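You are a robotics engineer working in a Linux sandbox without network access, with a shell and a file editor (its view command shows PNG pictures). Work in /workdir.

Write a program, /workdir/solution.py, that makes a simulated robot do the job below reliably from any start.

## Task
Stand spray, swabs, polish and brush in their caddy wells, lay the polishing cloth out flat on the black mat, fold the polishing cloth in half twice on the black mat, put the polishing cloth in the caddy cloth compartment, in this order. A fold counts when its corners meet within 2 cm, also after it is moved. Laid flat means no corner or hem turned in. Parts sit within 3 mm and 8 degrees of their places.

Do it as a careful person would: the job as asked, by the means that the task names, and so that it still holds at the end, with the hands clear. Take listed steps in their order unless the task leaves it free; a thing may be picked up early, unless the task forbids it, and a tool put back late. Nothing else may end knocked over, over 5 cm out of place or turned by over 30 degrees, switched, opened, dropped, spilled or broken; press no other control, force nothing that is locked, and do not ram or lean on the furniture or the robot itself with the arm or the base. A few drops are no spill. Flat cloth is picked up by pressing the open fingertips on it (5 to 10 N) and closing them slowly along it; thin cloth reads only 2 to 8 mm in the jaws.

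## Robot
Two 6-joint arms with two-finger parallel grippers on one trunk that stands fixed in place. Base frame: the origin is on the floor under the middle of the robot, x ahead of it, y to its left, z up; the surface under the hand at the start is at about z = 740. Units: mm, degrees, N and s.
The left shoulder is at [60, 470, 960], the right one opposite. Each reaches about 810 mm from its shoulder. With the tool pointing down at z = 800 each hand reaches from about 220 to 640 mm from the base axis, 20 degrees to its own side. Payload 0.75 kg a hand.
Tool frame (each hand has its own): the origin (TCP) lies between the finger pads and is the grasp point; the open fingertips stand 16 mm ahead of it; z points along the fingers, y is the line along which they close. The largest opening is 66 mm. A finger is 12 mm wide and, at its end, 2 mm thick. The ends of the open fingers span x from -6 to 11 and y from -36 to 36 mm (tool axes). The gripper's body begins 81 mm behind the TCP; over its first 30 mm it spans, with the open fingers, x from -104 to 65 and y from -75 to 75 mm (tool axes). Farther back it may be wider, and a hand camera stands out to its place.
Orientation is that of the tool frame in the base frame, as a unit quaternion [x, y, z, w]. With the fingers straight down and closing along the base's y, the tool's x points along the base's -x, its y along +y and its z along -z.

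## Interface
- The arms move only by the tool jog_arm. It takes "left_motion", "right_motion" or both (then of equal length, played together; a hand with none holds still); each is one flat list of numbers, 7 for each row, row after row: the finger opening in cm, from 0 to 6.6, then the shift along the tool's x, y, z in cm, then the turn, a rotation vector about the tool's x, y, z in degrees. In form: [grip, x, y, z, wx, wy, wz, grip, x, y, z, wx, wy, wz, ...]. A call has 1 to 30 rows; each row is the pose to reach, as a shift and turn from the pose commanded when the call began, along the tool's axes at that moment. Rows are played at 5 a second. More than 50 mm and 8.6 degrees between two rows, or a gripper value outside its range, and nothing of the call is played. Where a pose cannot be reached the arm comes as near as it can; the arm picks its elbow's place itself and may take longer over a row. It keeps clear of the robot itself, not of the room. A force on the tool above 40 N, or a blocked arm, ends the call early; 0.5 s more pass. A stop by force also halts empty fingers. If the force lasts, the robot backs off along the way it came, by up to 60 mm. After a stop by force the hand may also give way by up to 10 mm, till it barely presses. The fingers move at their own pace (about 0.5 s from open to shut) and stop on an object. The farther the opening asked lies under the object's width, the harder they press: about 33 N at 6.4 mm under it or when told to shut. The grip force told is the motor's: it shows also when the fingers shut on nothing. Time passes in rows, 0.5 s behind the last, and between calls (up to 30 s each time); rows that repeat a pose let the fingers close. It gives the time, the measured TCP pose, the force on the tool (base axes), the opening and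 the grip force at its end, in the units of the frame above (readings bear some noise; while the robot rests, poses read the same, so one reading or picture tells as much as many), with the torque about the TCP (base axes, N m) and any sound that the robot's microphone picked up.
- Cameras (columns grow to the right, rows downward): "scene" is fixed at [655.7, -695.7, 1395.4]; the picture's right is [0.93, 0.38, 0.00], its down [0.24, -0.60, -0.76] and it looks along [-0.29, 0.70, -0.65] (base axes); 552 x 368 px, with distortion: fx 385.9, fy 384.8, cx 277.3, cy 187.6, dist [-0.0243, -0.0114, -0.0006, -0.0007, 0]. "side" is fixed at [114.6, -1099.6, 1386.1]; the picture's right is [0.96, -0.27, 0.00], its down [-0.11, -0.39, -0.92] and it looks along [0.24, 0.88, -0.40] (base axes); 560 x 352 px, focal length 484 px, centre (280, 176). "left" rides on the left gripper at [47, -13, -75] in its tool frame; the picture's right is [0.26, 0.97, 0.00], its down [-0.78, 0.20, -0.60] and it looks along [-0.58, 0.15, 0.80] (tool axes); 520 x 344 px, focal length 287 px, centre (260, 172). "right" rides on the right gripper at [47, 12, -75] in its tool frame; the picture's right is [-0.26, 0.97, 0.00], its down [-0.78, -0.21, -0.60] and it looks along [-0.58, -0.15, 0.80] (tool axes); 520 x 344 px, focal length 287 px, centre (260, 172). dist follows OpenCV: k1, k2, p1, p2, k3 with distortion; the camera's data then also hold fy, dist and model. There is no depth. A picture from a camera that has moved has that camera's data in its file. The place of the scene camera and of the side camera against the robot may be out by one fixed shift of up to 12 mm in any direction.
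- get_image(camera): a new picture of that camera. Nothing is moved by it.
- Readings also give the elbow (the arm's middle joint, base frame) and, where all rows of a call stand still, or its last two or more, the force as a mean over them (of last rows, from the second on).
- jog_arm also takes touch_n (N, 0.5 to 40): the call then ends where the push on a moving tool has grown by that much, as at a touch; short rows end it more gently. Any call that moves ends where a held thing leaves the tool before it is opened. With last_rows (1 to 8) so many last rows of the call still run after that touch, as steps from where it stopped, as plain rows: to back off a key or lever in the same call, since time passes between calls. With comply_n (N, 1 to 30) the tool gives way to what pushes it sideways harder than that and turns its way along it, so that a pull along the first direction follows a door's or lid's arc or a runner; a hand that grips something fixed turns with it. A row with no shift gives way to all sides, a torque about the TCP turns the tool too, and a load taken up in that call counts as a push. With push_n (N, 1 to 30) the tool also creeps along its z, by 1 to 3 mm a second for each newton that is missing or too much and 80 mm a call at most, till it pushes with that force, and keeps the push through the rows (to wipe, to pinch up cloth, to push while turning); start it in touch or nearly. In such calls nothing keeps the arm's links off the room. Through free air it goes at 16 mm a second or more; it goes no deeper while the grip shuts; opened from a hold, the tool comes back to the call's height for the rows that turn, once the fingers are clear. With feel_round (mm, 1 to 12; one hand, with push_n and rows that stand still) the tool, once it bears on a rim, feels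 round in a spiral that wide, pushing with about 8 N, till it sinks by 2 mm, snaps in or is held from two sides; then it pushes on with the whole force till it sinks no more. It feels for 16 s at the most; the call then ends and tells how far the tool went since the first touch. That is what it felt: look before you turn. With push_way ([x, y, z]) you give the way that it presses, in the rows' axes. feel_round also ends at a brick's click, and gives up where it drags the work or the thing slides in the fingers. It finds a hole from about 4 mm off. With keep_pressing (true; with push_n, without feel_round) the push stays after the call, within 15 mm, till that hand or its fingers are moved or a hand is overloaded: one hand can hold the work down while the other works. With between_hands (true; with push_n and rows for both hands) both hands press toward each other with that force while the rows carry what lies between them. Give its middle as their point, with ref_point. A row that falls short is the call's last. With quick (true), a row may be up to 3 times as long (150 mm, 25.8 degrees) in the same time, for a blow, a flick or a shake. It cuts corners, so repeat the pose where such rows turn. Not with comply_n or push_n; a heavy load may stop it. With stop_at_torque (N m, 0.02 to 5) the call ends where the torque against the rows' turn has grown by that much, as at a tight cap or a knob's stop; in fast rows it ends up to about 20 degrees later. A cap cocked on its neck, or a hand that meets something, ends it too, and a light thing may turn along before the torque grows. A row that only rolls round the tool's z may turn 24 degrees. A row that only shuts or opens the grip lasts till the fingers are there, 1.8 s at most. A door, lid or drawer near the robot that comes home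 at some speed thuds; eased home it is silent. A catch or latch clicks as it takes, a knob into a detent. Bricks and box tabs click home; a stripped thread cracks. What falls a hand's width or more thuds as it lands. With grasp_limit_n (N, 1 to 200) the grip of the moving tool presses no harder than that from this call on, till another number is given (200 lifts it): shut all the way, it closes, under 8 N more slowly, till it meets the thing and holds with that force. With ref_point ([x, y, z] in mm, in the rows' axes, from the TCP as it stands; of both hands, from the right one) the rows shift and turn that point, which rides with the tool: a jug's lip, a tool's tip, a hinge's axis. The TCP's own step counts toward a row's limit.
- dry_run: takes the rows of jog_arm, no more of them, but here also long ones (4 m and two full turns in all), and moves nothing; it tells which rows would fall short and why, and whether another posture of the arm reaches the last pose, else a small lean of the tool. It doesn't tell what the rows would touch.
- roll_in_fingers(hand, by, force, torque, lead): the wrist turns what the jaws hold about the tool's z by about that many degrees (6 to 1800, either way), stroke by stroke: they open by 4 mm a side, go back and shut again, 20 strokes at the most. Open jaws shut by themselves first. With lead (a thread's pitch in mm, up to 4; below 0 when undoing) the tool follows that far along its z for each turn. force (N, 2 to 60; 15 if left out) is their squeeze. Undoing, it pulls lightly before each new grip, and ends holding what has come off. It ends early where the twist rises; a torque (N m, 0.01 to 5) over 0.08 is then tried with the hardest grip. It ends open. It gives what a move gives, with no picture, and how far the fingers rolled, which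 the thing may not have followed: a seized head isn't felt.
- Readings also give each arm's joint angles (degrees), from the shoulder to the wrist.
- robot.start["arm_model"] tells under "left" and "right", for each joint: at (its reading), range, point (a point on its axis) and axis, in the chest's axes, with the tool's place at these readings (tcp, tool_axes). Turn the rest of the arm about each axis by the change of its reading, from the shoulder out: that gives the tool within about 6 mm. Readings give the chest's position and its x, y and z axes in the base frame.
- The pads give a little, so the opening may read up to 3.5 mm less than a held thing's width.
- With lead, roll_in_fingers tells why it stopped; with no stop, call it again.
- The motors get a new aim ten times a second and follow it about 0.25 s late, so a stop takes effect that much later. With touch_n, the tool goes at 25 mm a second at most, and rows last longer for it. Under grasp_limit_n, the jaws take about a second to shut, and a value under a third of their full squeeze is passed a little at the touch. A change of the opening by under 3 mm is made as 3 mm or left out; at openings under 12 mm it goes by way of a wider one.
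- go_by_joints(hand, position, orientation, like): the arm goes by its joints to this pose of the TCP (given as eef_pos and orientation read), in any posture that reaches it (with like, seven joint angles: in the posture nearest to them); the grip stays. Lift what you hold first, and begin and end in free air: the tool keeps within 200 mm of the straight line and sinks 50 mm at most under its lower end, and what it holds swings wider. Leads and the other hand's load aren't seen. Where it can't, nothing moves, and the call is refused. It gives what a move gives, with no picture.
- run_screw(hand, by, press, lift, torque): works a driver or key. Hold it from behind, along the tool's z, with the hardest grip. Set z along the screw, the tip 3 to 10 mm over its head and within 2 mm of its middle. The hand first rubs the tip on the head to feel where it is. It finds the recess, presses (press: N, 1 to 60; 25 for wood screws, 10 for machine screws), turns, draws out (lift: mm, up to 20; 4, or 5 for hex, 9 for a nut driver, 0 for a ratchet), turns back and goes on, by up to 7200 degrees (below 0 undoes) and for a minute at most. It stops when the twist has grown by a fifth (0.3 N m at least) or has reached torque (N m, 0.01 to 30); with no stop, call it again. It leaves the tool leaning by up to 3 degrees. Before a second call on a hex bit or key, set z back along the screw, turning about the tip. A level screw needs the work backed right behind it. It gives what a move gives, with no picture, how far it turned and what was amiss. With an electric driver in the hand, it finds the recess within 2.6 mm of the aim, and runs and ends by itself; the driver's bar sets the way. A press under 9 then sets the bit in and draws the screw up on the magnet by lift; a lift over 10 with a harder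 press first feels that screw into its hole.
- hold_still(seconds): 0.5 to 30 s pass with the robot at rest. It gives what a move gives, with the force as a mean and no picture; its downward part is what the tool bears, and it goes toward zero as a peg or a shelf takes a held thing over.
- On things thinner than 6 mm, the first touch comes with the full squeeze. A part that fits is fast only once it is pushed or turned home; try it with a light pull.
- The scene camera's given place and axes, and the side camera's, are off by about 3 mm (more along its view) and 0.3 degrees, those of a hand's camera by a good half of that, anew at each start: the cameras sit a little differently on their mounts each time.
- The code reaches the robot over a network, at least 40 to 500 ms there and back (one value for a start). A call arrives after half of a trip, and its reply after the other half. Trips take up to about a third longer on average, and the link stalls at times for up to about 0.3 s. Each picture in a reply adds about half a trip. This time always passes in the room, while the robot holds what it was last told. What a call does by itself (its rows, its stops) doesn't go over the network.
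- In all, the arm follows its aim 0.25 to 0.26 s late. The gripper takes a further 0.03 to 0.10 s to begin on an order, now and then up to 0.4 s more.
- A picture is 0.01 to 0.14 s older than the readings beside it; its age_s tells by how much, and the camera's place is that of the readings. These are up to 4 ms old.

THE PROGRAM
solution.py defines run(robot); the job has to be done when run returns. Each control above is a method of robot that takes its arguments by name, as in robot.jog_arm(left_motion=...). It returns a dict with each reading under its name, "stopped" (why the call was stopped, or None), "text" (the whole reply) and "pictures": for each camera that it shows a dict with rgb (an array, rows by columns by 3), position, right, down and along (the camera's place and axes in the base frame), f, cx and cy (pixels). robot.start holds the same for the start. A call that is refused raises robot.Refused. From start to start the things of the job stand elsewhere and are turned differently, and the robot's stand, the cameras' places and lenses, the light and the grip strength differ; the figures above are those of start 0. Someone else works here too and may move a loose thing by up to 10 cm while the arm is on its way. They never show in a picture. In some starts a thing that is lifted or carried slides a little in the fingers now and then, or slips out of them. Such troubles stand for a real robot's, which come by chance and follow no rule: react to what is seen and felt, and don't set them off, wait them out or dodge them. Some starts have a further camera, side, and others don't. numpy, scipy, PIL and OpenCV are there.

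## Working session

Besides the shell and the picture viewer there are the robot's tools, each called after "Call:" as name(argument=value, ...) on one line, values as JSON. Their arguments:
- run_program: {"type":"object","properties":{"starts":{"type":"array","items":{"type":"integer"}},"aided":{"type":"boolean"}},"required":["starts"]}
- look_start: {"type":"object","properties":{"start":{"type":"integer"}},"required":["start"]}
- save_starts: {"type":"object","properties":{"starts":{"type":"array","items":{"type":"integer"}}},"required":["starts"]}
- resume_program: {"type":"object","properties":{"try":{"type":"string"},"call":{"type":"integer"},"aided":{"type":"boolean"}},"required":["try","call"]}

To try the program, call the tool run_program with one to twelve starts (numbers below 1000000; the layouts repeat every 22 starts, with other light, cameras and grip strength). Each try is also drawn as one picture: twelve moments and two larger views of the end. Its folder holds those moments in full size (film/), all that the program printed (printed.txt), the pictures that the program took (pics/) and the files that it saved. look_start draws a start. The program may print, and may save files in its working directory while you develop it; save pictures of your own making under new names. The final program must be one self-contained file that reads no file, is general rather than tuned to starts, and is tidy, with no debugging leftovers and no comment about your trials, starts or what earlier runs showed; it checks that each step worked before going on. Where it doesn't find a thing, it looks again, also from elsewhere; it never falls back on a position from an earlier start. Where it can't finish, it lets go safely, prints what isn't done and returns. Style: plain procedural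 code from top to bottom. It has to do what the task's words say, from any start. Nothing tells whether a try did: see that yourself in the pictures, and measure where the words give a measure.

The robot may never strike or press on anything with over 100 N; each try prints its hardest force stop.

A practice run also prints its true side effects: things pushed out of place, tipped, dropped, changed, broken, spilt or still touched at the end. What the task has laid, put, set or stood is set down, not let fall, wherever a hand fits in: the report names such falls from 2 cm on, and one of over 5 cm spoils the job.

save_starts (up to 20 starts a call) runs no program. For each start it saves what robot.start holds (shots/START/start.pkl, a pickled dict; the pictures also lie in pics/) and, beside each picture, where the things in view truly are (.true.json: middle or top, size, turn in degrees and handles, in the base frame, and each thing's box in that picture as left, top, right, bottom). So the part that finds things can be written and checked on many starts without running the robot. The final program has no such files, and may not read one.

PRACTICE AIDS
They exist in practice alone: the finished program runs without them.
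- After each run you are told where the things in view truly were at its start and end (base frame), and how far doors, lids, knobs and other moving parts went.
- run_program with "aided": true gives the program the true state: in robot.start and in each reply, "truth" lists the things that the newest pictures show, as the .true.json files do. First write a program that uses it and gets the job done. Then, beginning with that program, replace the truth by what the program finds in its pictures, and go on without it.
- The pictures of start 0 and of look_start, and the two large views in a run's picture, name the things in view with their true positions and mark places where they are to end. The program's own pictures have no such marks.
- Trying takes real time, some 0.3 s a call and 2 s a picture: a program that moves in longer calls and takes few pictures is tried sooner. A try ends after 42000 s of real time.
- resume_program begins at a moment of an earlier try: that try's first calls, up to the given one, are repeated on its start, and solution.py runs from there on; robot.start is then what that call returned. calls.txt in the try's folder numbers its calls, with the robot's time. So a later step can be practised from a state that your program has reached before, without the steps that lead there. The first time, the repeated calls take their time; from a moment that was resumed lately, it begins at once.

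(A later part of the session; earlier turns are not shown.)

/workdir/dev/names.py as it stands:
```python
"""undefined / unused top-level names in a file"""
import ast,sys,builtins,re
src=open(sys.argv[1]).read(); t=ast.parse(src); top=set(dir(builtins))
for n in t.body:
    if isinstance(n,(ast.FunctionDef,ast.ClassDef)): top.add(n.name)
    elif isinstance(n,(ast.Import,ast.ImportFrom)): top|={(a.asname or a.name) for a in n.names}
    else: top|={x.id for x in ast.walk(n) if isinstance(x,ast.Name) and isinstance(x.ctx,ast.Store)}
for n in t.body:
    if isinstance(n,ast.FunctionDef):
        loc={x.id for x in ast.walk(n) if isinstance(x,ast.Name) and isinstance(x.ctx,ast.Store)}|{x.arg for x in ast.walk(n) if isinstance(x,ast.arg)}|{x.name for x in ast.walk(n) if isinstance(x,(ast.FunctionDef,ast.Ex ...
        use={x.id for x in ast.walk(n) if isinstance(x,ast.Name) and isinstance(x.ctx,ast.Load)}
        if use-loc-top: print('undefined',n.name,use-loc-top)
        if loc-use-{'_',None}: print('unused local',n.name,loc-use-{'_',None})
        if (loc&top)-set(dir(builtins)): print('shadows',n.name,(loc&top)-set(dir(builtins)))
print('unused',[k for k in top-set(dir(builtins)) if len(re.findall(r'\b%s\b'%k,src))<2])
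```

```bash
cd /workdir && cat src/c_hands.py src/c_see.py
```

```text
# ---------------------------------------------------------------- handling cloth
# A grip is the place of the fingertips on the table with the tool's yaw and lean: (xy, yaw, lean).

# balls that enclose a hand: middle in the tool's frame, and radius
HAND_BALLS = np.array([(-80, 0, -112, 30), (0, -40, -95, 34), (0, 40, -95, 34), (45, 0, -85, 20),
                       (0, 0, -150, 45), (0, 0, -200, 45), (0, 0, -40, 26)], float)
PLATFORM_FRONT, PLATFORM_TOP = 173.0, 848.0
SIGN = {"left": 1, "right": -1}
# height of the fingertips when they close on a ridge, and how much higher they move along it
RIDGE, HOP = 15.0, 12.0


def hand_gap(first, second):
    a, b = (p + HAND_BALLS[:, :3] @ axes.T for p, axes in (first, second))
    return (norm(a[:, None] - b) - HAND_BALLS[:, 3] - HAND_BALLS[:, 3:]).min()


def room_between(goals):
    """The free room between the hands at their (position, axes), both truly and as the robot reads them."""
    return min(hand_gap(*goals.values()), hand_gap(*(as_read(hand, *goal) for hand, goal in goals.items())))


def tip_pose(grip, height=0.0):
    """The tool pose whose lowest fingertip edge is this high over the grip's place."""
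    xy, yaw, lean = grip
    axes = tool_axes(yaw, lean)
    return at(xy, TABLE + height) - TIP * axes[:, 2] - np.interp(lean, [-0.15, 0.15], [-6, 9]) * axes[:, 0], axes


def clear_of_room(p, axes, lowest=CADDY_TOP):
    """The hand's body keeps off the robot's platform and the caddy, and elsewhere well above lowest."""
    middles, radii = p + HAND_BALLS[:-1, :3] @ axes.T, HAND_BALLS[:-1, 3:]
    over_caddy = (np.abs(to_frame(frame("caddy"), middles)) < CADDY_HALF + radii).all(1)
    x, _, z = (middles - radii).T
    return (z > np.where(x < PLATFORM_FRONT, PLATFORM_TOP, np.where(over_caddy, CADDY_TOP, lowest) + 12)).all()


def grip_options(hand, xy, yaws, turn=0.0, end=None):
    """The grips at a place that the hand reaches and can then turn on its way to end, each with a cost."""
    now, later, options = outward(hand, xy), outward(hand, xy if end is None else end), []
    for yaw in now + wrap(np.asarray(yaws) - now):
        twist = max(abs(yaw - now), abs(yaw + turn - later))
        for lean in np.radians(np.arange(-28, 41, 4)) if twist < 2.6 else []:
            poses = [tip_pose((xy, yaw, lean), height) for height in (0, 50)]
            if all(reachable(hand, *goal) for goal in poses) and clear_of_room(*poses[0]):
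                options.append((abs(lean) + lean ** 2 + 0.05 * twist ** 2, (xy, yaw, lean)))
    return sorted(options, key=lambda option: option[0])


def best_grips(options, room=17.0, heights=()):
    """The cheapest grips of one or two hands that leave this room between them, also at these heights, or None."""
    for choice in sorted(product(*options.values()), key=lambda choice: sum(cost for cost, _ in choice)):
        grips = {hand: grip for hand, (_, grip) in zip(options, choice)}
        poses = ({hand: air_pose(hand, grip, height) if height else tip_pose(grip) for hand, grip in grips.items()}
                 for height in (0, *heights))
        if len(grips) == 1 or all(room_between(goals) > room for goals in poses):
            return grips
    return None


def air_pose(hand, grip, height, way=None, roll=0.0):
    """Holds the fingertips over a grip's place, tipped towards the heading way by roll, or as reach demands."""
    p, axes = tip_pose(grip, height)
    tip, out = p + TIP * axes[:, 2], outward(hand, p)
    way = out if way is None else way
    limits = -0.6, max(0.6, roll + 0.1)
    tips = (tipped(tipped(axes, way, np.clip(angle, *limits)), out, abs(angle - np.clip(angle, *limits)))
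            for angle in sorted(np.arange(-1.48, 1.5, 0.04), key=lambda angle: abs(angle - roll)))
    poses = ((tip - TIP * option[:, 2], option) for option in tips)
    return next((goal for goal in poses if reachable(hand, *goal) and (height > 60 or clear_of_room(*goal, TABLE))), (p, axes))


def shifted(grips, shift):
    return {hand: (xy + shift, yaw, lean) for hand, (xy, yaw, lean) in grips.items()}


def between(first, last, share):
    """Grips part of the way from first to last; the line between two hands turns rather than shortens."""
    middles = [np.mean([grip[0] for grip in grips.values()], 0) for grips in (first, last)]
    grips = {}
    for hand in first:
        a, b = first[hand][0] - middles[0], last[hand][0] - middles[1]
        arm = direction(heading(a) + share * wrap(heading(b) - heading(a))) * (norm(a) + share * (norm(b) - norm(a)))
        grips[hand] = (middles[0] + share * (middles[1] - middles[0]) + arm,
                       *(u + share * (v - u) for u, v in zip(first[hand][1:], last[hand][1:])))
    return grips


def nudge(shifts, speed):
    """Moves each hand by its shift."""
    move({hand: [(aim(hand)[0] + shift, aim(hand)[1])] for hand, shift in shifts.items()}, speed)


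def lower(goals, slope=UP):
    """Takes the hands down a slope to their (position, axes) while working off the sideways error."""
    drop = max(pose(hand)[0][2] - goal[0][2] for hand, goal in goals.items())
    for height in np.linspace(drop, 0, int(max(drop, 0) / 7) + 2)[1:]:
        for hand in goals:
            rebase(hand, 0.7, 0.4)
        move({hand: [(p + height * slope, axes)] for hand, (p, axes) in goals.items()}, 45 * norm(slope))


def press(hand, force):
    """Presses the fingertips down; they stay pressed until the hand is moved."""
    play({hand: [(*aim(hand), S.opening[hand])] * 10}, push_n=force,
         push_way=[float(v) for v in -S.command[hand][1][2]])


def work_fingers(hands, opening, force, anchor=np.zeros(3)):
    """Slowly takes the pressing fingertips to an opening; the finger on the side of anchor stays where it is."""
    for _ in range(3):
        count = int(max(abs(grip_width(hand) - opening) for hand in hands) / 4.5) + 2
        rows = {hand: [(aim(hand)[0] + anchor * (grip_width(hand) - width) / 2, aim(hand)[1], width)
                       for width in [*np.linspace(grip_width(hand), opening, count)[1:], opening]] for hand in hands}
        if not play(rows, **({"push_n": force} if force else {})):
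            break


def hover(cloth, grips, opening, radius):
    """Brings the fingertips over their places, after a look at the outline within a radius of each.

    Returns the poses just above the cloth, or None if it is no longer there.
    """
    move({hand: [air_pose(hand, grip, 170), air_pose(hand, grip, 115)] for hand, grip in grips.items()},
         openings={hand: opening for hand in grips})
    shifts = {hand: sight_shift(look(hand), cloth, grip[0], radius) for hand, grip in grips.items()}
    dbg("shifts", shifts)
    if any(shift is None for shift in shifts.values()):
        return None
    goals = {hand: tip_pose((xy + shifts[hand], yaw, lean), 6) for hand, (xy, yaw, lean) in grips.items()}
    move({hand: [(p + 35 * UP, axes)] for hand, (p, axes) in goals.items()})
    return goals


def touch_down(goals, force):
    lower(goals)
    for hand in goals if force else []:
        press(hand, force)
    dbg("pressed", {hand: (pose(hand)[0] - goals[hand][0], S.opening[hand] and snap(hand) and "") for hand in goals})


def rise(goals, height, speed=40.0):
    """Lifts pressing hands off the table, to this height above their (position, axes)."""
    nudge({hand: height * UP for hand in goals}, speed)
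    for hand in goals:
        rebase(hand, 0.8, 0.3)
    move({hand: [(p + height * UP, axes)] for hand, (p, axes) in goals.items()}, speed)


def put_back(goals, opening):
    """Sets down what the fingers have caught, and spreads it out again."""
    lower(goals)
    work_fingers(goals, 16.0, 0)
    for hand in goals:
        press(hand, 6.0)
    work_fingers(goals, opening, 6.0)
    rise(goals, 28)


def pinch(cloth, grips, opening, radius, force=7.0, thickest=5.0, anchor=np.zeros(3)):
    """Presses the open fingertips on the cloth and closes them along it; tells whether every hand holds it."""
    def holds(most):
        return all(0.7 < grip_width(hand) < most for hand in grips)

    goals = hover(cloth, grips, opening, radius)
    if not goals:
        return False
    touch_down(goals, force)
    work_fingers(grips, 0.0, force, anchor)
    goals = {hand: (p + anchor * opening / 2, axes) for hand, (p, axes) in goals.items()}
    if max(map(grip_width, grips)) > thickest:
        dbg("thick", [grip_width(hand) for hand in grips])
        play({hand: [(*aim(hand), 0.0)] * 10 for hand in grips})
    dbg("shut", [grip_width(hand) for hand in grips])
    if holds(thickest + 1):
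        rise(goals, 28)
    if holds(thickest):
        return True
    dbg("TRY put back", [grip_width(hand) for hand in grips], mism())
    put_back(goals, opening + 10)
    return False


def plan_ridge(first, last):
    """The left hand's pose over its grip first that lets the right hand come nearest, and that one's grips up to last."""
    (spine, left_yaw, _), (hem, yaw, _) = first, last
    way = at(unit(hem - spine), 0)
    tip = at(spine, TABLE + 28) + 3 * way
    leaned = [rot(roll * way) @ tipped(tool_axes(left_yaw), heading(way), angle)
              for roll, angle in product((0, 0.15, -0.15, 0.3), np.arange(0.8, 0.2, -0.04))]
    raised = [(tip - TIP * axes[:, 2], axes) for axes in leaned]
    raised = [goal for goal in raised if reachable("left", *goal) and clear_of_room(*goal, TABLE)]

    def beside(lefts, xy):
        return next(((left, grip) for (_, grip), left in product(grip_options("right", xy, [yaw]), lefts)
                     if room_between({"left": left, "right": tip_pose(grip, RIDGE + HOP)}) > 22), None)

    for xy in np.linspace(spine + 40 * way[:2], hem, 16):
        if choice := beside(raised, xy):
            return choice[0], [found[1] for xy in np.linspace(xy, hem, 4)[:-1] if (found := beside(choice[:1], xy))] + [last]
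    return tip_pose(first, 28), [last]


def pinch_spine(goal, out):
    """The left hand pinches a fold; where it gets the top layer alone, it tries again wider and farther out."""
    p, axes = goal
    for opening, shift in ((35.0, 3), (35.0, 5), (50.0, 4)):
        left = {"left": (p + shift * out, axes)}
        go("left", left["left"][0] + 28 * UP, axes, 80, opening)
        touch_down(left, 6.0)
        work_fingers(left, 0.0, 6.0)
        dbg("shut", grip_width("left"), mism())
        if 2.95 < grip_width("left") < 9.5:
            rise(left, 22)
            return True
        put_back(left, opening + 6)
    return False


def walk_ridge(stations):
    """The right hand closes on a ridge at each of these grips in turn; tells whether it ends up holding two layers.

    A thicker reading shows that a layer has buckled beside the ridge.
    """
    p, axes = tip_pose(stations[0], RIDGE + HOP + 2)
    go("right", p - 26 * axes[:, 2], axes, 80, 40.0)
    for grip in stations:
        right, last = {"right": tip_pose(grip, RIDGE)}, grip is stations[-1]
        go("right", *tip_pose(grip, RIDGE + HOP + 2), 60)
        lower(right)
        settle(right)
        dbg("air", pose("right")[0] - right["right"][0], snap("right") and "")
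        work_fingers(right, 0.0 if last else 3.0, 0)
        dbg("step", grip_width("right"), snap("right") and "", mism())
        buckled = grip_width("right") > 5.15
        if last and not buckled and grip_width("right") > 2.8:
            return True
        rise(right, HOP)
        work_fingers(right, 40.0, 0)
        if buckled:
            break
    return False


def pinch_both_layers(cloth, grips):
    """The left hand lifts a spine into a ridge, and the right hand carries this on, pinch by pinch, to the open edge.

    So both layers bend at the same place. Returns None if both hands hold, else the kind of failure.
    """
    goals = hover(cloth, grips, 35.0, 170)
    if not goals:
        return "miss"
    seen = {hand: shifted(grips, (goals[hand][0] - tip_pose(grips[hand])[0])[:2])[hand] for hand in HANDS}
    way = at(unit(seen["right"][0] - seen["left"][0]), 0)
    raised, stations = plan_ridge(*seen.values())
    aside = aim("right")[0] + 25 * way + 10 * UP, aim("right")[1]
    go("right", *aside)
    if not pinch_spine(goals["left"], -way):
        return "miss"
    go("left", *raised, 40)
    settle({"left": raised}, 2.5, 2)
    dbg("TRY tip", int(np.degrees(np.arccos(-raised[1][2, 2]))), [int(norm(xy - seen["left"][0])) for xy, _, lean in stations], mism())
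    if walk_ridge(stations):
        return None
    move({"right": [(aim("right")[0] + 24 * UP + 8 * way, aim("right")[1]), aside]}, 60)
    put_back({"left": goals["left"]}, 50.0)
    return "slip"


def stroke(cloth, grips, shifts):
    """Presses the shut fingertips on the cloth and draws it along by each hand's shift; tells whether it was there."""
    goals = hover(cloth, grips, 0.0, 80)
    if goals:
        touch_down(goals, 4.0)
        nudge(shifts, 30)
        rise({hand: (p + shifts[hand], axes) for hand, (p, axes) in goals.items()}, 28, 20)
    return bool(goals)


def stretch(cloth, places, inset, distance):
    """Presses the shut fingertips inside a left and a right place of the outline, and draws each out by distance.

    They ease off before they rise, or the cloth would be left askew. Tells whether the hands reach the places.
    """
    out, options = at(unit(places[0] - places[1]), 0), {}
    for hand, place in zip(HANDS, places):
        xy, end = (place + (share * distance - inset) * SIGN[hand] * out[:2] for share in (0, 0.8))
        options[hand] = [(cost, (xy, *grip[1:])) for cost, grip in grip_options(hand, end, [outward(hand, xy)])[:2]]
    grips = best_grips(options)
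    if goals := grips and hover(cloth, grips, 0.0, 60):
        touch_down(goals, 8.0)
        nudge({hand: distance * SIGN[hand] * out for hand in HANDS}, 12)
        S.reading = S.robot.hold_still(seconds=2)
        dbg("ironed", mism())
        nudge({hand: -11 * SIGN[hand] * out for hand in HANDS}, 20)
        rise({hand: (p + (distance - 11) * SIGN[hand] * out, axes) for hand, (p, axes) in goals.items()}, 28, 20)
    return bool(grips)


def carry(stations, way, speed):
    """Takes the holding hands through stations of (grips, height, roll towards the heading way)."""
    move({hand: [air_pose(hand, grips[hand], height, way, roll) for grips, height, roll in stations]
          for hand in stations[0][0]}, speed)
    for hand in stations[0][0]:
        rebase(hand, 0.5, 0.3)


def drag_lay(grips, ends, way, path):
    """Lifts pinched cloth till it hangs, and lays it out behind the hands as they come back against the heading way.

    The path holds their distances from the ends, their heights and their rolls.
    """
    reach, top, _ = path[0]
    above = shifted(ends, min(reach, 210) * direction(way))
    carry([(grips, top / 2, 0), (grips, top, 0)], way, 90)
    carry([(between(grips, above, share), top, 0) for share in (0.25, 0.5, 0.75, 1)], way, 90)
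    for index, (distance, height, roll) in enumerate(path):
        distance = next((d for d in range(distance, distance - 60, -10) if all(
            reachable(hand, *air_pose(hand, grip, height, way)) for hand, grip in shifted(ends, d * direction(way)).items())), distance)
        carry([(shifted(ends, distance * direction(way)), height, roll)], way, 80)
        if index == 0:
            S.reading = S.robot.hold_still(seconds=1)
        if index in (0, len(path) - 1): dbg("hang" if index == 0 else "lay", [grip_width(hand) for hand in grips], mism(way))


def let_go(ends, way, height=7.0, roll=0.35):
    """Lowers the pinched cloth, opens the fingers and draws them back."""
    goals = {hand: air_pose(hand, grip, height, way, roll) for hand, grip in ends.items()}
    lower(goals)
    work_fingers(ends, 24.0, 0)
    backs = {hand: 30 * axes[:, 2] * reachable(hand, p - 20 * axes[:, 2], axes) for hand, (p, axes) in goals.items()}
    move({hand: [(at(p - backs[hand], p[2] + 42), axes)] for hand, (p, axes) in goals.items()}, 60)


def smooth_out(ends, inward):
    """Sets a pinched hem down and spreads it out.

    The fingertips land moving towards the heading inward, so that the hem stays behind instead of turning under.
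    """
    sweep = 14 * at(direction(inward), 0)
    goals = {hand: tip_pose(grip, 5.0) for hand, grip in shifted(ends, sweep[:2]).items()}
    lower(goals, UP - sweep / 22)
    work_fingers(ends, 16.0, 0)
    for hand in ends:
        press(hand, 6.0)
    dbg("down", mism())
    work_fingers(ends, 56.0, 6.0)
    rise(goals, 50, 80)


# ---------------------------------------------------------------- seeing the cloth

SIDE = 298.0
CELL = 1.5


def cloth_colour(view):
    """How much each pixel looks like the light blue cloth, also where it has a pale sheen or is overexposed."""
    r, g, b = np.moveaxis(view.rgb / view.light[..., None], -1, 0)
    blue = np.maximum(ramp(b - r, 0.12, 0.42), ramp(b - r, 0.1, 0.2) * ramp(view.light, 150, 190))
    glare = ramp(view.raw[..., 2] * 1.0, 235, 250) * ramp(view.raw[..., 1] * 1.0 - view.raw[..., 0], 10, 25)
    return np.maximum(blue * ramp(b - g, -0.05, 0.05) * ramp(g - r, 0.03, 0.13), glare)


def cloth_layers(views, xy, z):
    """For each view, how cloth-coloured these points look; nan where it does not see them."""
    layers = []
    for view in views:
        pixels = project(view, at(xy, z))
        layers.append(np.where(sample(view.free, pixels) > 0.99, sample(cloth_colour(view), pixels), np.nan))
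    return np.array(layers)


def map_cloth(views, z=TABLE + 2):
    """The anticlockwise outline, in steps of 1 mm, of what all views show as cloth at this height, or None."""
    grid = table_grid(frame("mat")[:2] + [20, 60], (380, 440), CELL)
    shown = (np.nan_to_num(np.fmin.reduce(cloth_layers(views, grid, z))) > 0.5).astype(np.uint8)
    for operation, size in ((cv2.MORPH_OPEN, 3), (cv2.MORPH_CLOSE, 5)):
        shown = cv2.morphologyEx(shown, operation, np.ones((size, size), np.uint8))
    contours = cv2.findContours(shown, cv2.RETR_EXTERNAL, cv2.CHAIN_APPROX_NONE)[0]
    contour = max(contours, key=cv2.contourArea, default=None)
    if contour is None or cv2.contourArea(contour) * CELL ** 2 < 3000:
        return None
    edge = gaussian_filter1d(grid[contour[:, 0, 1], contour[:, 0, 0]], 1.2, axis=0, mode="wrap")
    if cv2.contourArea(edge.astype(np.float32), True) < 0:
        edge = edge[::-1]
    length = np.r_[0, np.cumsum(norm(np.diff(edge, axis=0)))]
    edge = np.stack([np.interp(np.arange(length[-1]), length, column) for column in edge.T], -1)
    inward = unit(np.roll(edge, -2, 0) - np.roll(edge, 2, 0))[:, ::-1] * [-1, 1]
    edge -= CELL / 2 * inward
    moments = cv2.moments(edge.astype(np.float32))
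    unseen = np.isnan(cloth_layers(views, edge - 5 * inward, z)).all(0)
    return SimpleNamespace(views=views, edge=edge, inward=inward, unseen=edge[unseen], share=moments["m00"] / SIDE ** 2,
                           middle=np.array([moments["m10"], moments["m01"]]) / moments["m00"])


def see_cloth():
    """Maps the cloth with both hands' cameras, and looks again where its outline leaves their sight."""
    cloth = map_cloth([snap("scene")])
    guess, spread, views = cloth.middle if cloth else frame("mat")[:2], 70.0, []
    for _ in range(3):
        for hand in HANDS:
            across = direction(outward(hand, guess) + np.pi / 2)
            for shift in (-spread, spread):
                views.append(calibrate(snap_at(hand, at(guess + shift * across, TABLE), 400, row=0.05)))
            park(hand)
        cloth = map_cloth(views)
        if cloth and len(cloth.unseen) < 8:
            break
        guess, spread = (cloth.unseen.mean(0), spread) if cloth else (frame("mat")[:2], 2 * spread)
    return cloth


def sight_shift(view, cloth, point, radius):
    """How far the outline round a point lies from where it was mapped; None if it is no longer there."""
    near = norm(cloth.edge - point) < radius
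    lines = cloth.edge[near, None] + cloth.inward[near, None] * np.arange(-11.75, 12, 0.5)[:, None]
    profiles = cloth_layers([view], lines, TABLE + 2)[0]
    seen = np.isfinite(profiles).all(1)
    found = seen & (profiles[:, :3].mean(1) < 0.3) & (profiles[:, -3:].mean(1) > 0.7)
    dbg("sight_shift", view.name, near.sum(), seen.sum(), found.sum())
    if found.sum() < 0.3 * seen.sum():
        return None
    normals, depths = cloth.inward[near][found], 12 - 0.5 * (profiles[found] > 0.5).sum(1)
    return np.linalg.solve(normals.T @ normals + 8 * np.eye(2), normals.T @ depths)


def fit_line(points):
    """A point on the line through these points, and its direction from the first to the last."""
    middle = points.mean(0)
    along = np.linalg.svd(points - middle, full_matrices=False)[2][0]
    return middle, along * np.sign(along @ (points[-1] - points[0]))


def crossing(first, second):
    (a, u), (b, v) = first, second
    return a + u * np.linalg.lstsq(np.c_[u, -v], b - a, rcond=None)[0][0]


def fit_box(cloth, way):
    """The outline as a four-sided figure, seen along about the heading way.

    Gives the least rectangle's yaw, depth and width; the corners (near right, far right, far left, near left),
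    the outline's tips next to them, how far these fall short and the distance from each tip to the next;
    and the depth of the outline's deepest hollow.
    """
    middle, _, angle = cv2.minAreaRect(cloth.edge.astype(np.float32))
    yaw = way + wrap(4 * (np.radians(angle) - way)) / 4
    local = to_frame(np.r_[middle, yaw], cloth.edge)
    half = np.abs(local).max(0)
    nearest = np.c_[half + local, half - local].argmin(1)
    lines = []
    for side in range(4):
        points = cloth.edge[nearest == side]
        kept = points if len(points) > 20 else cloth.edge
        for _ in range(4):
            a, u = fit_line(kept)
            off = np.abs((kept - a) @ [u[1], -u[0]])
            kept = kept[off <= np.percentile(off, 88)]
        lines.append((a, u))
    corners = np.array([crossing(lines[side], lines[(side + 1) % 4]) for side in range(4)])
    tips = cloth.edge[(cloth.edge @ direction(yaw + np.radians([-135, -45, 45, 135]))).argmax(0)]
    hull = cv2.convexHull(cloth.edge.astype(np.float32))
    return SimpleNamespace(yaw=yaw, depth=2 * half[0], width=2 * half[1], corners=corners, tips=tips,
                           dents=norm(cloth.edge[:, None] - corners).min(0), sides=norm(np.roll(tips, -1, 0) - tips),
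                           hollow=max(cv2.pointPolygonTest(hull, tuple(point), True) for point in cloth.edge[::3]))


def find_corners(cloth):
    """The points of the outline, each with how much it looks like one of the cloth's own corners lying flat."""
    edge, count = cloth.edge, len(cloth.edge)
    ahead, behind = unit(np.roll(edge, -18, 0) - edge), unit(edge - np.roll(edge, 18, 0))
    bend = np.arctan2(behind[:, 0] * ahead[:, 1] - behind[:, 1] * ahead[:, 0], (ahead * behind).sum(1))
    disc = table_grid((0, 0), (12, 12), 1.0).reshape(-1, 2)
    disc = disc[norm(disc) < 12]
    corners = []
    for i in np.flatnonzero((bend > 0.45) & (bend == maximum_filter1d(bend, 31, mode="wrap"))):
        lines = [fit_line(edge[(i + sign * np.arange(5, 26)) % count]) for sign in (1, -1)]
        point = crossing(*lines) if norm(crossing(*lines) - edge[i]) < 10 else edge[i]
        angle, bisector = np.arccos(np.clip(lines[0][1] @ lines[1][1], -1, 1)), unit(lines[0][1] + lines[1][1])
        inside = unit(disc) @ bisector > np.cos(angle / 2)
        wrong = np.abs(cloth_layers(cloth.views, point + disc, TABLE + 2) - inside).mean(1)
        wrong = wrong[np.isfinite(wrong)].mean() if np.isfinite(wrong).any() else 0.2
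        quality = 1 / (1 + ((angle - np.pi / 2) / 0.35) ** 2) / (1 + (wrong / 0.1) ** 3)
        corners.append(SimpleNamespace(index=i, point=point, bisector=heading(bisector), quality=quality))
    return corners
```

```bash
cd /workdir && sh dev/b.sh && python3 dev/names.py solution.py | head -20; timeout 500 python dev/t_mock.py 371 2>&1 | tail -15 | cut -c1-200; cat src/z_main.py; cat dev/b.sh; cat dev/tail.py
```

```text
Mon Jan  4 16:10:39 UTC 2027
shadows from_frame {'frame'}
shadows to_frame {'frame'}
shadows forward {'lower'}
shadows inverse {'lower'}
shadows finger_free {'outline'}
shadows project {'local'}
shadows strongest_step {'rise'}
unused local find_mat {'attempt'}
shadows grasp_axes {'rise', 'spread'}
shadows see_cloth {'spread'}
shadows fit_box {'local'}
unused local pinch_both_layers {'lean'}
shadows find_holds {'run'}
shadows side_hold {'run'}
unused local draw_flat {'side'}
shadows line_grips {'stretch'}
unused local stop_here {'a'}
unused local stop_here {'box', 'cloth', 'history'}
unused ['restore']
== 371
   pull
   laid 360 [309, 30, -66, 0] [456, -206, 132, 0]
   draw   stretch True   laid 205 [459, 66, -95, 0] [434, -217, 84, 0]
   laid 190 [336, -51, -34, 24] [440, -122, -34, -4]
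   stow True  route [ -85.3 -251.9  -70.   -40.    63.    29. ] [ 6.6 34.3  0.2]
   t 377 calls 243 cpu 5


# ---------------------------------------------------------------- the job

def set_down():
    """Lowers whatever a hand still holds till it bears on something, and lets go of it."""
    for hand in HANDS:
        if S.opening[hand] < 1 and grip_width(hand) > 0.7:
            creep(hand, at(pose(hand)[0], TABLE + TIP + 8), aim(hand)[1], 6, free_above=np.inf)
            set_grip(hand, min(grip_width(hand) + 22, OPEN))


def run(robot):
    begin(robot); variant(STARTS.index(START))
    try:
        park(*HANDS)
        find_mat()
        find_caddy()
        for name in BOTTLES:
            stand_bottle(name)
        fold_and_stow_cloth()
    except (Unfinished, robot.Refused) as reason:
        set_down()
        undone = [name for name in BOTTLES if name not in S.filled] + ["polishing cloth"]
        print(f"Not done: {', '.join(undone)} ({reason})")
    park(*HANDS)
cd /workdir; dev/build.sh src/a_core.py src/b_bottles.py src/c_see.py src/c_hands.py src/d_cloth.py src/z_main.py dev/common.py ${1:-dev/v.py}

# ================= development harness
import pickle as _pickle, traceback as _tb, time as _time
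np.set_printoptions(precision=1, suppress=True, linewidth=220)
_LOG = []; _OUT = []
def dbg(*a):
    s = f"[{len(_LOG)} t{S.reading['time_s']:.0f}] " + " ".join(f"{x:.2f}" if isinstance(x, (float, np.floating)) else str(x) for x in a)
    _OUT.append(s)
    if getattr(S, 'echo', False): print(s)
def truth(name):
    for t in getattr(S, 'truth', []):
        if t['name'].startswith(name): return t
def tcloth():
    t = truth('polishing')
    return (np.array(t['own_corners']).astype(int).tolist(), t['lies_open'], t['top_z']) if t else None
TRUE = {'spray': 'spray', 'swabs': 'swab', 'polish': 'polish b', 'brush': 'lens'}
def checkpoint(name, **extra):
    dbg('CHECKPOINT', name); _pickle.dump(({k: v for k, v in vars(S).items() if k not in ('robot', 'views')}, extra), open(f'cp_{name}.pkl', 'wb'))
def restore(robot, path):
    st, extra = _pickle.load(open('/workdir/runs/' + path, 'rb')); vars(S).update(st); S.robot = robot; return extra
class _Proxy:
    def __init__(self, robot):
        self._r = robot; self.start = robot.start; self.Refused = robot.Refused
        S.truth = robot.start.get('truth', [])
    def __getattr__(self, name):
        def call(**kw):
            r = getattr(self._r, name)(**kw)
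            if 'truth' in r: S.truth = r['truth']
            slim = dict(r); slim['pictures'] = {k: {a: b for a, b in p.items() if a != 'rgb'} for k, p in r.get('pictures', {}).items()}
            if name != 'dry_run':
                _LOG.append((name, kw, slim))
                extra = [l for l in r.get('text', '').split('\n') if l and not l.startswith(('left_', 'right_', 'chest', 'time_s', 'taken', 'stops so far', 'stopped in', 'left joints', 'right joints'))]
                if extra or r.get('stopped'): dbg('   REPLY', r.get('stopped'), extra)
            return r
        return call
_run = run
def run(robot):
    t0 = _time.time()
    try: _run(_Proxy(robot))
    except Exception:
        _OUT.append(_tb.format_exc()); print(_tb.format_exc()[-60:])
    finally:
        _OUT.append(f'real {_time.time() - t0:.0f}')
        _pickle.dump((robot.start, _LOG, {k: v for k, v in vars(S).items() if k not in ('robot', 'views')}), open('log.pkl', 'wb')); open('dbg.txt', 'w').write('\n'.join(_OUT) + '\n')
```

Call:
run_program(starts=[371,372,393,394,415,416,379,388,395,374,382,386], aided=true)

```text
start 371: the program ran to its end; ended at 981 s after 565 calls; force stops 0; side effects: none; picture: runs/044_start371/film.png
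truly, at the start (base frame, mm): spray bottle middle [314.0, 316.0, 791.0], turned 150.0 degrees; swab tube middle [447.0, 64.0, 781.0], turned 145.0 degrees; polish bottle middle [337.0, 265.0, 777.0], turned 172.0 degrees; lens brush middle [419.0, 439.0, 780.0], turned -75.0 degrees; polishing cloth middle [475.0, -132.0, 755.0], its own corners [[468.0, -16.0, 741.0], [494.0, -99.0, 741.0], [571.0, -256.0, 741.0], [387.0, -138.0, 741.0]], 35% lying open; black mat top [463.0, -87.0, 740.0], turned -95.0 degrees; caddy cloth compartment top [491.0, 217.0, 744.0], turned -95.0 degrees; disc care caddy middle [494.0, 257.0, 753.0], turned -95.0 degrees
truly, at the end (base frame, mm): spray bottle middle [314.0, 316.0, 791.0], turned 150.0 degrees; swab tube middle [528.0, 354.0, 785.0], turned -174.0 degrees; polish bottle middle [337.0, 265.0, 777.0], turned 172.0 degrees; lens brush middle [419.0, 439.0, 780.0], turned -75.0 degrees; polishing cloth middle [511.0, 225.0, 748.0], its own corners [[444.0, 149.0, 745.0], [438.0, 160.0, 750.0], [434.0, 164.0, 746.0], [436.0, 156.0, 745.0]], 27% lying open; black mat top [463.0, -87.0, 740.0], turned -95.0 degrees; caddy cloth compartment top [491.0, 217.0, 744.0], turned -95.0 degrees; disc care caddy middle [494.0, 257.0, 753.0], turned -95.0 degrees

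start 372: the program ran to its end; ended at 707 s after 533 calls; force stops 0; side effects: none; picture: runs/044_start372/film.png
truly, at the start (base frame, mm): spray bottle middle [323.0, 125.0, 791.0], turned -116.0 degrees; swab tube middle [433.0, 429.0, 781.0], turned 98.0 degrees; polish bottle middle [324.0, 452.0, 777.0], turned -38.0 degrees; lens brush middle [312.0, 247.0, 780.0], turned -62.0 degrees; polishing cloth middle [507.0, -162.0, 754.0], its own corners [[504.0, -54.0, 741.0], [521.0, -135.0, 741.0], [581.0, -305.0, 741.0], [434.0, -156.0, 741.0]], 34% lying open; black mat top [488.0, -94.0, 740.0], turned -92.0 degrees; caddy cloth compartment top [501.0, 211.0, 744.0], turned -92.0 degrees; disc care caddy middle [502.0, 250.0, 753.0], turned -92.0 degrees
truly, at the end (base frame, mm): spray bottle middle [580.0, 346.0, 795.0], turned -62.0 degrees; swab tube middle [433.0, 429.0, 781.0], turned 98.0 degrees; polish bottle middle [324.0, 452.0, 777.0], turned -38.0 degrees; lens brush middle [312.0, 247.0, 780.0], turned -62.0 degrees; polishing cloth middle [506.0, 213.0, 751.0], its own corners [[444.0, 130.0, 747.0], [447.0, 149.0, 753.0], [429.0, 156.0, 751.0], [430.0, 143.0, 746.0]], 27% lying open; black mat top [488.0, -94.0, 740.0], turned -92.0 degrees; caddy cloth compartment top [500.0, 211.0, 744.0], turned -92.0 degrees; disc care caddy middle [502.0, 250.0, 753.0], turned -92.0 degrees

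start 393: the program ran to its end; ended at 836 s after 602 calls; force stops 0; side effects: none; picture: runs/044_start393/film.png
truly, at the start (base frame, mm): spray bottle middle [314.0, 316.0, 791.0], turned 150.0 degrees; swab tube middle [447.0, 64.0, 781.0], turned 145.0 degrees; polish bottle middle [337.0, 265.0, 777.0], turned 172.0 degrees; lens brush middle [419.0, 439.0, 780.0], turned -75.0 degrees; polishing cloth middle [475.0, -132.0, 755.0], its own corners [[468.0, -16.0, 741.0], [494.0, -99.0, 741.0], [571.0, -256.0, 741.0], [387.0, -138.0, 741.0]], 35% lying open; black mat top [463.0, -87.0, 740.0], turned -95.0 degrees; caddy cloth compartment top [491.0, 217.0, 744.0], turned -95.0 degrees; disc care caddy middle [494.0, 257.0, 753.0], turned -95.0 degrees
truly, at the end (base frame, mm): spray bottle middle [314.0, 316.0, 791.0], turned 150.0 degrees; swab tube middle [528.0, 354.0, 785.0], turned -174.0 degrees; polish bottle middle [337.0, 265.0, 777.0], turned 172.0 degrees; lens brush middle [419.0, 439.0, 780.0], turned -75.0 degrees; polishing cloth middle [352.0, -60.0, 744.0], its own corners [[403.0, 96.0, 743.0], [437.0, -194.0, 742.0], [410.0, -210.0, 743.0], [407.0, 73.0, 746.0]], 49% lying open; black mat top [463.0, -87.0, 740.0], turned -95.0 degrees; caddy cloth compartment top [491.0, 217.0, 744.0], turned -95.0 degrees; disc care caddy middle [494.0, 257.0, 753.0], turned -95.0 degrees

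start 394: the program ran to its end; ended at 1013 s after 603 calls; force stops 0; side effects: none; picture: runs/044_start394/film.png
truly, at the start (base frame, mm): spray bottle middle [323.0, 125.0, 791.0], turned -116.0 degrees; swab tube middle [433.0, 430.0, 781.0], turned 98.0 degrees; polish bottle middle [324.0, 452.0, 777.0], turned -38.0 degrees; lens brush middle [312.0, 247.0, 780.0], turned -62.0 degrees; polishing cloth middle [507.0, -162.0, 754.0], its own corners [[504.0, -54.0, 741.0], [522.0, -134.0, 741.0], [581.0, -305.0, 741.0], [434.0, -156.0, 741.0]], 34% lying open; black mat top [488.0, -94.0, 740.0], turned -92.0 degrees; caddy cloth compartment top [501.0, 211.0, 744.0], turned -92.0 degrees; disc care caddy middle [502.0, 251.0, 753.0], turned -92.0 degrees
truly, at the end (base frame, mm): spray bottle middle [580.0, 347.0, 795.0], turned -64.0 degrees; swab tube middle [433.0, 430.0, 781.0], turned 98.0 degrees; polish bottle middle [324.0, 452.0, 777.0], turned -38.0 degrees; lens brush middle [312.0, 247.0, 780.0], turned -62.0 degrees; polishing cloth middle [419.0, -81.0, 744.0], its own corners [[359.0, 67.0, 748.0], [320.0, -218.0, 741.0], [545.0, -234.0, 742.0], [545.0, 50.0, 756.0]], 82% lying open; black mat top [488.0, -94.0, 740.0], turned -92.0 degrees; caddy cloth compartment top [501.0, 211.0, 744.0], turned -92.0 degrees; disc care caddy middle [502.0, 251.0, 753.0], turned -92.0 degrees

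start 415: the program ran to its end; ended at 887 s after 596 calls; force stops 0; side effects: none; picture: runs/044_start415/film.png
truly, at the start (base frame, mm): spray bottle middle [314.0, 316.0, 791.0], turned 150.0 degrees; swab tube middle [447.0, 64.0, 781.0], turned 145.0 degrees; polish bottle middle [337.0, 265.0, 777.0], turned 172.0 degrees; lens brush middle [419.0, 439.0, 780.0], turned -75.0 degrees; polishing cloth middle [475.0, -132.0, 755.0], its own corners [[468.0, -16.0, 741.0], [494.0, -99.0, 741.0], [571.0, -256.0, 741.0], [387.0, -138.0, 741.0]], 35% lying open; black mat top [463.0, -87.0, 740.0], turned -95.0 degrees; caddy cloth compartment top [491.0, 217.0, 744.0], turned -95.0 degrees; disc care caddy middle [494.0, 257.0, 753.0], turned -95.0 degrees
truly, at the end (base frame, mm): spray bottle middle [314.0, 316.0, 791.0], turned 150.0 degrees; swab tube middle [528.0, 354.0, 785.0], turned -174.0 degrees; polish bottle middle [337.0, 265.0, 777.0], turned 172.0 degrees; lens brush middle [419.0, 439.0, 780.0], turned -75.0 degrees; polishing cloth middle [475.0, -81.0, 742.0], its own corners [[630.0, 51.0, 749.0], [606.0, -236.0, 741.0], [343.0, -221.0, 741.0], [394.0, 68.0, 741.0]], 89% lying open; black mat top [463.0, -87.0, 740.0], turned -95.0 degrees; caddy cloth compartment top [491.0, 217.0, 744.0], turned -95.0 degrees; disc care caddy middle [494.0, 257.0, 753.0], turned -95.0 degrees

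start 416: the program ran to its end; ended at 529 s after 425 calls; force stops 0; side effects: none; picture: runs/044_start416/film.png
truly, at the start (base frame, mm): spray bottle middle [323.0, 125.0, 791.0], turned -116.0 degrees; swab tube middle [433.0, 429.0, 781.0], turned 98.0 degrees; polish bottle middle [324.0, 452.0, 777.0], turned -38.0 degrees; lens brush middle [312.0, 247.0, 780.0], turned -62.0 degrees; polishing cloth middle [507.0, -162.0, 754.0], its own corners [[504.0, -54.0, 741.0], [521.0, -135.0, 741.0], [581.0, -305.0, 741.0], [434.0, -156.0, 741.0]], 34% lying open; black mat top [488.0, -94.0, 740.0], turned -92.0 degrees; caddy cloth compartment top [501.0, 211.0, 744.0], turned -92.0 degrees; disc care caddy middle [502.0, 250.0, 753.0], turned -92.0 degrees
truly, at the end (base frame, mm): spray bottle middle [580.0, 348.0, 795.0], turned -66.0 degrees; swab tube middle [433.0, 429.0, 781.0], turned 98.0 degrees; polish bottle middle [324.0, 452.0, 777.0], turned -38.0 degrees; lens brush middle [312.0, 247.0, 780.0], turned -62.0 degrees; polishing cloth middle [523.0, 217.0, 750.0], its own corners [[464.0, 138.0, 747.0], [459.0, 146.0, 752.0], [451.0, 151.0, 749.0], [451.0, 149.0, 747.0]], 26% lying open; black mat top [488.0, -94.0, 740.0], turned -92.0 degrees; caddy cloth compartment top [501.0, 212.0, 744.0], turned -92.0 degrees; disc care caddy middle [503.0, 251.0, 753.0], turned -92.0 degrees

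start 379: the program ran to its end; ended at 1101 s after 661 calls; force stops 0; side effects: none; picture: runs/044_start379/film.png
truly, at the start (base frame, mm): spray bottle middle [334.0, 16.0, 791.0], turned 15.0 degrees; swab tube middle [288.0, 275.0, 781.0], turned -70.0 degrees; polish bottle middle [366.0, 105.0, 777.0], turned 125.0 degrees; lens brush middle [316.0, 476.0, 780.0], turned -75.0 degrees; polishing cloth middle [453.0, -148.0, 754.0], its own corners [[407.0, -35.0, 741.0], [458.0, -112.0, 741.0], [595.0, -231.0, 741.0], [347.0, -209.0, 741.0]], 36% lying open; black mat top [413.0, -41.0, 740.0], turned -92.0 degrees; caddy cloth compartment top [422.0, 264.0, 744.0], turned -92.0 degrees; disc care caddy middle [424.0, 304.0, 753.0], turned -92.0 degrees
truly, at the end (base frame, mm): spray bottle middle [501.0, 400.0, 795.0], turned 73.0 degrees; swab tube middle [288.0, 275.0, 781.0], turned -70.0 degrees; polish bottle middle [403.0, 404.0, 781.0], turned 173.0 degrees; lens brush middle [316.0, 476.0, 780.0], turned -75.0 degrees; polishing cloth middle [346.0, -60.0, 744.0], its own corners [[297.0, -143.0, 741.0], [293.0, -144.0, 749.0], [287.0, -145.0, 745.0], [288.0, -140.0, 741.0]], 26% lying open; black mat top [413.0, -41.0, 740.0], turned -92.0 degrees; caddy cloth compartment top [422.0, 264.0, 744.0], turned -92.0 degrees; disc care caddy middle [424.0, 303.0, 753.0], turned -92.0 degrees

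start 388: the program ran to its end; ended at 823 s after 566 calls; force stops 0; side effects: none; picture: runs/044_start388/film.png
truly, at the start (base frame, mm): spray bottle middle [458.0, 37.0, 791.0], turned -168.0 degrees; swab tube middle [355.0, 422.0, 781.0], turned -36.0 degrees; polish bottle middle [343.0, 216.0, 777.0], turned -129.0 degrees; lens brush middle [317.0, 331.0, 780.0], turned -63.0 degrees; polishing cloth middle [591.0, -88.0, 756.0], its own corners [[531.0, 4.0, 741.0], [587.0, -75.0, 741.0], [705.0, -202.0, 741.0], [523.0, -101.0, 741.0]], 32% lying open; black mat top [483.0, -109.0, 740.0], turned -93.0 degrees; caddy cloth compartment top [501.0, 196.0, 744.0], turned -93.0 degrees; disc care caddy middle [503.0, 235.0, 753.0], turned -93.0 degrees
truly, at the end (base frame, mm): spray bottle middle [583.0, 330.0, 795.0], turned -124.0 degrees; swab tube middle [355.0, 422.0, 781.0], turned -36.0 degrees; polish bottle middle [343.0, 216.0, 777.0], turned -129.0 degrees; lens brush middle [317.0, 331.0, 780.0], turned -63.0 degrees; polishing cloth middle [472.0, -71.0, 743.0], its own corners [[374.0, 71.0, 741.0], [386.0, -222.0, 741.0], [564.0, -213.0, 743.0], [570.0, 49.0, 742.0]], 78% lying open; black mat top [483.0, -109.0, 740.0], turned -93.0 degrees; caddy cloth compartment top [501.0, 196.0, 744.0], turned -93.0 degrees; disc care caddy middle [503.0, 235.0, 753.0], turned -93.0 degrees

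start 395: the program ran to its end; ended at 765 s after 565 calls; force stops 0; side effects: none; picture: runs/044_start395/film.png
truly, at the start (base frame, mm): spray bottle middle [374.0, 444.0, 791.0], turned -152.0 degrees; swab tube middle [468.0, -14.0, 781.0], turned -19.0 degrees; polish bottle middle [308.0, 259.0, 777.0], turned -126.0 degrees; lens brush middle [369.0, 301.0, 780.0], turned -106.0 degrees; polishing cloth middle [503.0, -136.0, 754.0], its own corners [[493.0, -38.0, 741.0], [475.0, -125.0, 741.0], [555.0, -286.0, 741.0], [419.0, -130.0, 741.0]], 32% lying open; black mat top [486.0, -85.0, 740.0], turned -94.0 degrees; caddy cloth compartment top [508.0, 220.0, 744.0], turned -94.0 degrees; disc care caddy middle [511.0, 259.0, 753.0], turned -94.0 degrees
truly, at the end (base frame, mm): spray bottle middle [374.0, 444.0, 791.0], turned -152.0 degrees; swab tube middle [541.0, 357.0, 785.0], turned 29.0 degrees; polish bottle middle [308.0, 259.0, 777.0], turned -126.0 degrees; lens brush middle [369.0, 301.0, 780.0], turned -106.0 degrees; polishing cloth middle [408.0, 0.0, 748.0], its own corners [[544.0, -113.0, 742.0], [303.0, -29.0, 743.0], [372.0, -29.0, 741.0], [332.0, -55.0, 748.0]], 37% lying open; black mat top [486.0, -85.0, 740.0], turned -94.0 degrees; caddy cloth compartment top [508.0, 220.0, 744.0], turned -94.0 degrees; disc care caddy middle [511.0, 259.0, 753.0], turned -94.0 degrees

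start 374: the program ran to its end; ended at 549 s after 436 calls; force stops 0; side effects: none; picture: runs/044_start374/film.png
truly, at the start (base frame, mm): spray bottle middle [293.0, 143.0, 791.0], turned 93.0 degrees; swab tube middle [340.0, 249.0, 781.0], turned -36.0 degrees; polish bottle middle [308.0, 427.0, 777.0], turned 44.0 degrees; lens brush middle [363.0, 410.0, 780.0], turned -122.0 degrees; polishing cloth middle [544.0, -66.0, 756.0], its own corners [[564.0, 45.0, 741.0], [556.0, -48.0, 741.0], [621.0, -171.0, 745.0], [433.0, -35.0, 741.0]], 31% lying open; black mat top [479.0, -76.0, 740.0], turned -93.0 degrees; caddy cloth compartment top [495.0, 229.0, 744.0], turned -93.0 degrees; disc care caddy middle [497.0, 269.0, 753.0], turned -93.0 degrees
truly, at the end (base frame, mm): spray bottle middle [575.0, 364.0, 795.0], turned 144.0 degrees; swab tube middle [340.0, 249.0, 781.0], turned -36.0 degrees; polish bottle middle [308.0, 427.0, 777.0], turned 44.0 degrees; lens brush middle [363.0, 410.0, 780.0], turned -122.0 degrees; polishing cloth middle [512.0, 238.0, 748.0], its own corners [[444.0, 162.0, 745.0], [446.0, 167.0, 752.0], [438.0, 169.0, 748.0], [439.0, 168.0, 745.0]], 26% lying open; black mat top [479.0, -76.0, 740.0], turned -93.0 degrees; caddy cloth compartment top [495.0, 229.0, 744.0], turned -93.0 degrees; disc care caddy middle [497.0, 269.0, 753.0], turned -93.0 degrees

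start 382: the program ran to its end; ended at 611 s after 436 calls; force stops 0; side effects: none; picture: runs/044_start382/film.png
truly, at the start (base frame, mm): spray bottle middle [331.0, 79.0, 791.0], turned 134.0 degrees; swab tube middle [369.0, 365.0, 781.0], turned -70.0 degrees; polish bottle middle [374.0, 301.0, 777.0], turned 165.0 degrees; lens brush middle [312.0, 407.0, 780.0], turned -84.0 degrees; polishing cloth middle [509.0, -42.0, 755.0], its own corners [[483.0, 60.0, 743.0], [514.0, -13.0, 741.0], [611.0, -158.0, 741.0], [397.0, -59.0, 743.0]], 33% lying open; black mat top [491.0, -1.0, 740.0], turned -93.0 degrees; caddy cloth compartment top [509.0, 304.0, 744.0], turned -93.0 degrees; disc care caddy middle [512.0, 344.0, 753.0], turned -93.0 degrees
truly, at the end (base frame, mm): spray bottle middle [593.0, 439.0, 795.0], turned -172.0 degrees; swab tube middle [369.0, 365.0, 781.0], turned -70.0 degrees; polish bottle middle [374.0, 301.0, 777.0], turned 165.0 degrees; lens brush middle [312.0, 407.0, 780.0], turned -84.0 degrees; polishing cloth middle [526.0, 316.0, 748.0], its own corners [[457.0, 246.0, 746.0], [457.0, 244.0, 751.0], [451.0, 247.0, 746.0], [449.0, 256.0, 748.0]], 25% lying open; black mat top [491.0, -1.0, 740.0], turned -93.0 degrees; caddy cloth compartment top [509.0, 304.0, 744.0], turned -93.0 degrees; disc care caddy middle [512.0, 344.0, 753.0], turned -93.0 degrees

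start 386: the program ran to its end; ended at 821 s after 606 calls; force stops 0; side effects: none; picture: runs/044_start386/film.png
truly, at the start (base frame, mm): spray bottle middle [338.0, 296.0, 791.0], turned -32.0 degrees; swab tube middle [366.0, -94.0, 781.0], turned -118.0 degrees; polish bottle middle [346.0, 166.0, 777.0], turned 159.0 degrees; lens brush middle [361.0, 237.0, 780.0], turned -106.0 degrees; polishing cloth middle [467.0, -124.0, 755.0], its own corners [[441.0, -15.0, 741.0], [472.0, -101.0, 741.0], [580.0, -206.0, 741.0], [351.0, -170.0, 741.0]], 32% lying open; black mat top [471.0, -124.0, 740.0], turned -97.0 degrees; caddy cloth compartment top [508.0, 179.0, 744.0], turned -97.0 degrees; disc care caddy middle [513.0, 219.0, 753.0], turned -97.0 degrees
truly, at the end (base frame, mm): spray bottle middle [338.0, 296.0, 791.0], turned -32.0 degrees; swab tube middle [549.0, 314.0, 785.0], turned -63.0 degrees; polish bottle middle [346.0, 166.0, 777.0], turned 159.0 degrees; lens brush middle [361.0, 237.0, 780.0], turned -106.0 degrees; polishing cloth middle [353.0, -62.0, 748.0], its own corners [[228.0, -181.0, 746.0], [338.0, 42.0, 747.0], [342.0, 58.0, 741.0], [280.0, 28.0, 747.0]], 38% lying open; black mat top [471.0, -124.0, 740.0], turned -97.0 degrees; caddy cloth compartment top [508.0, 179.0, 744.0], turned -97.0 degrees; disc care caddy middle [513.0, 219.0, 753.0], turned -97.0 degrees
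```

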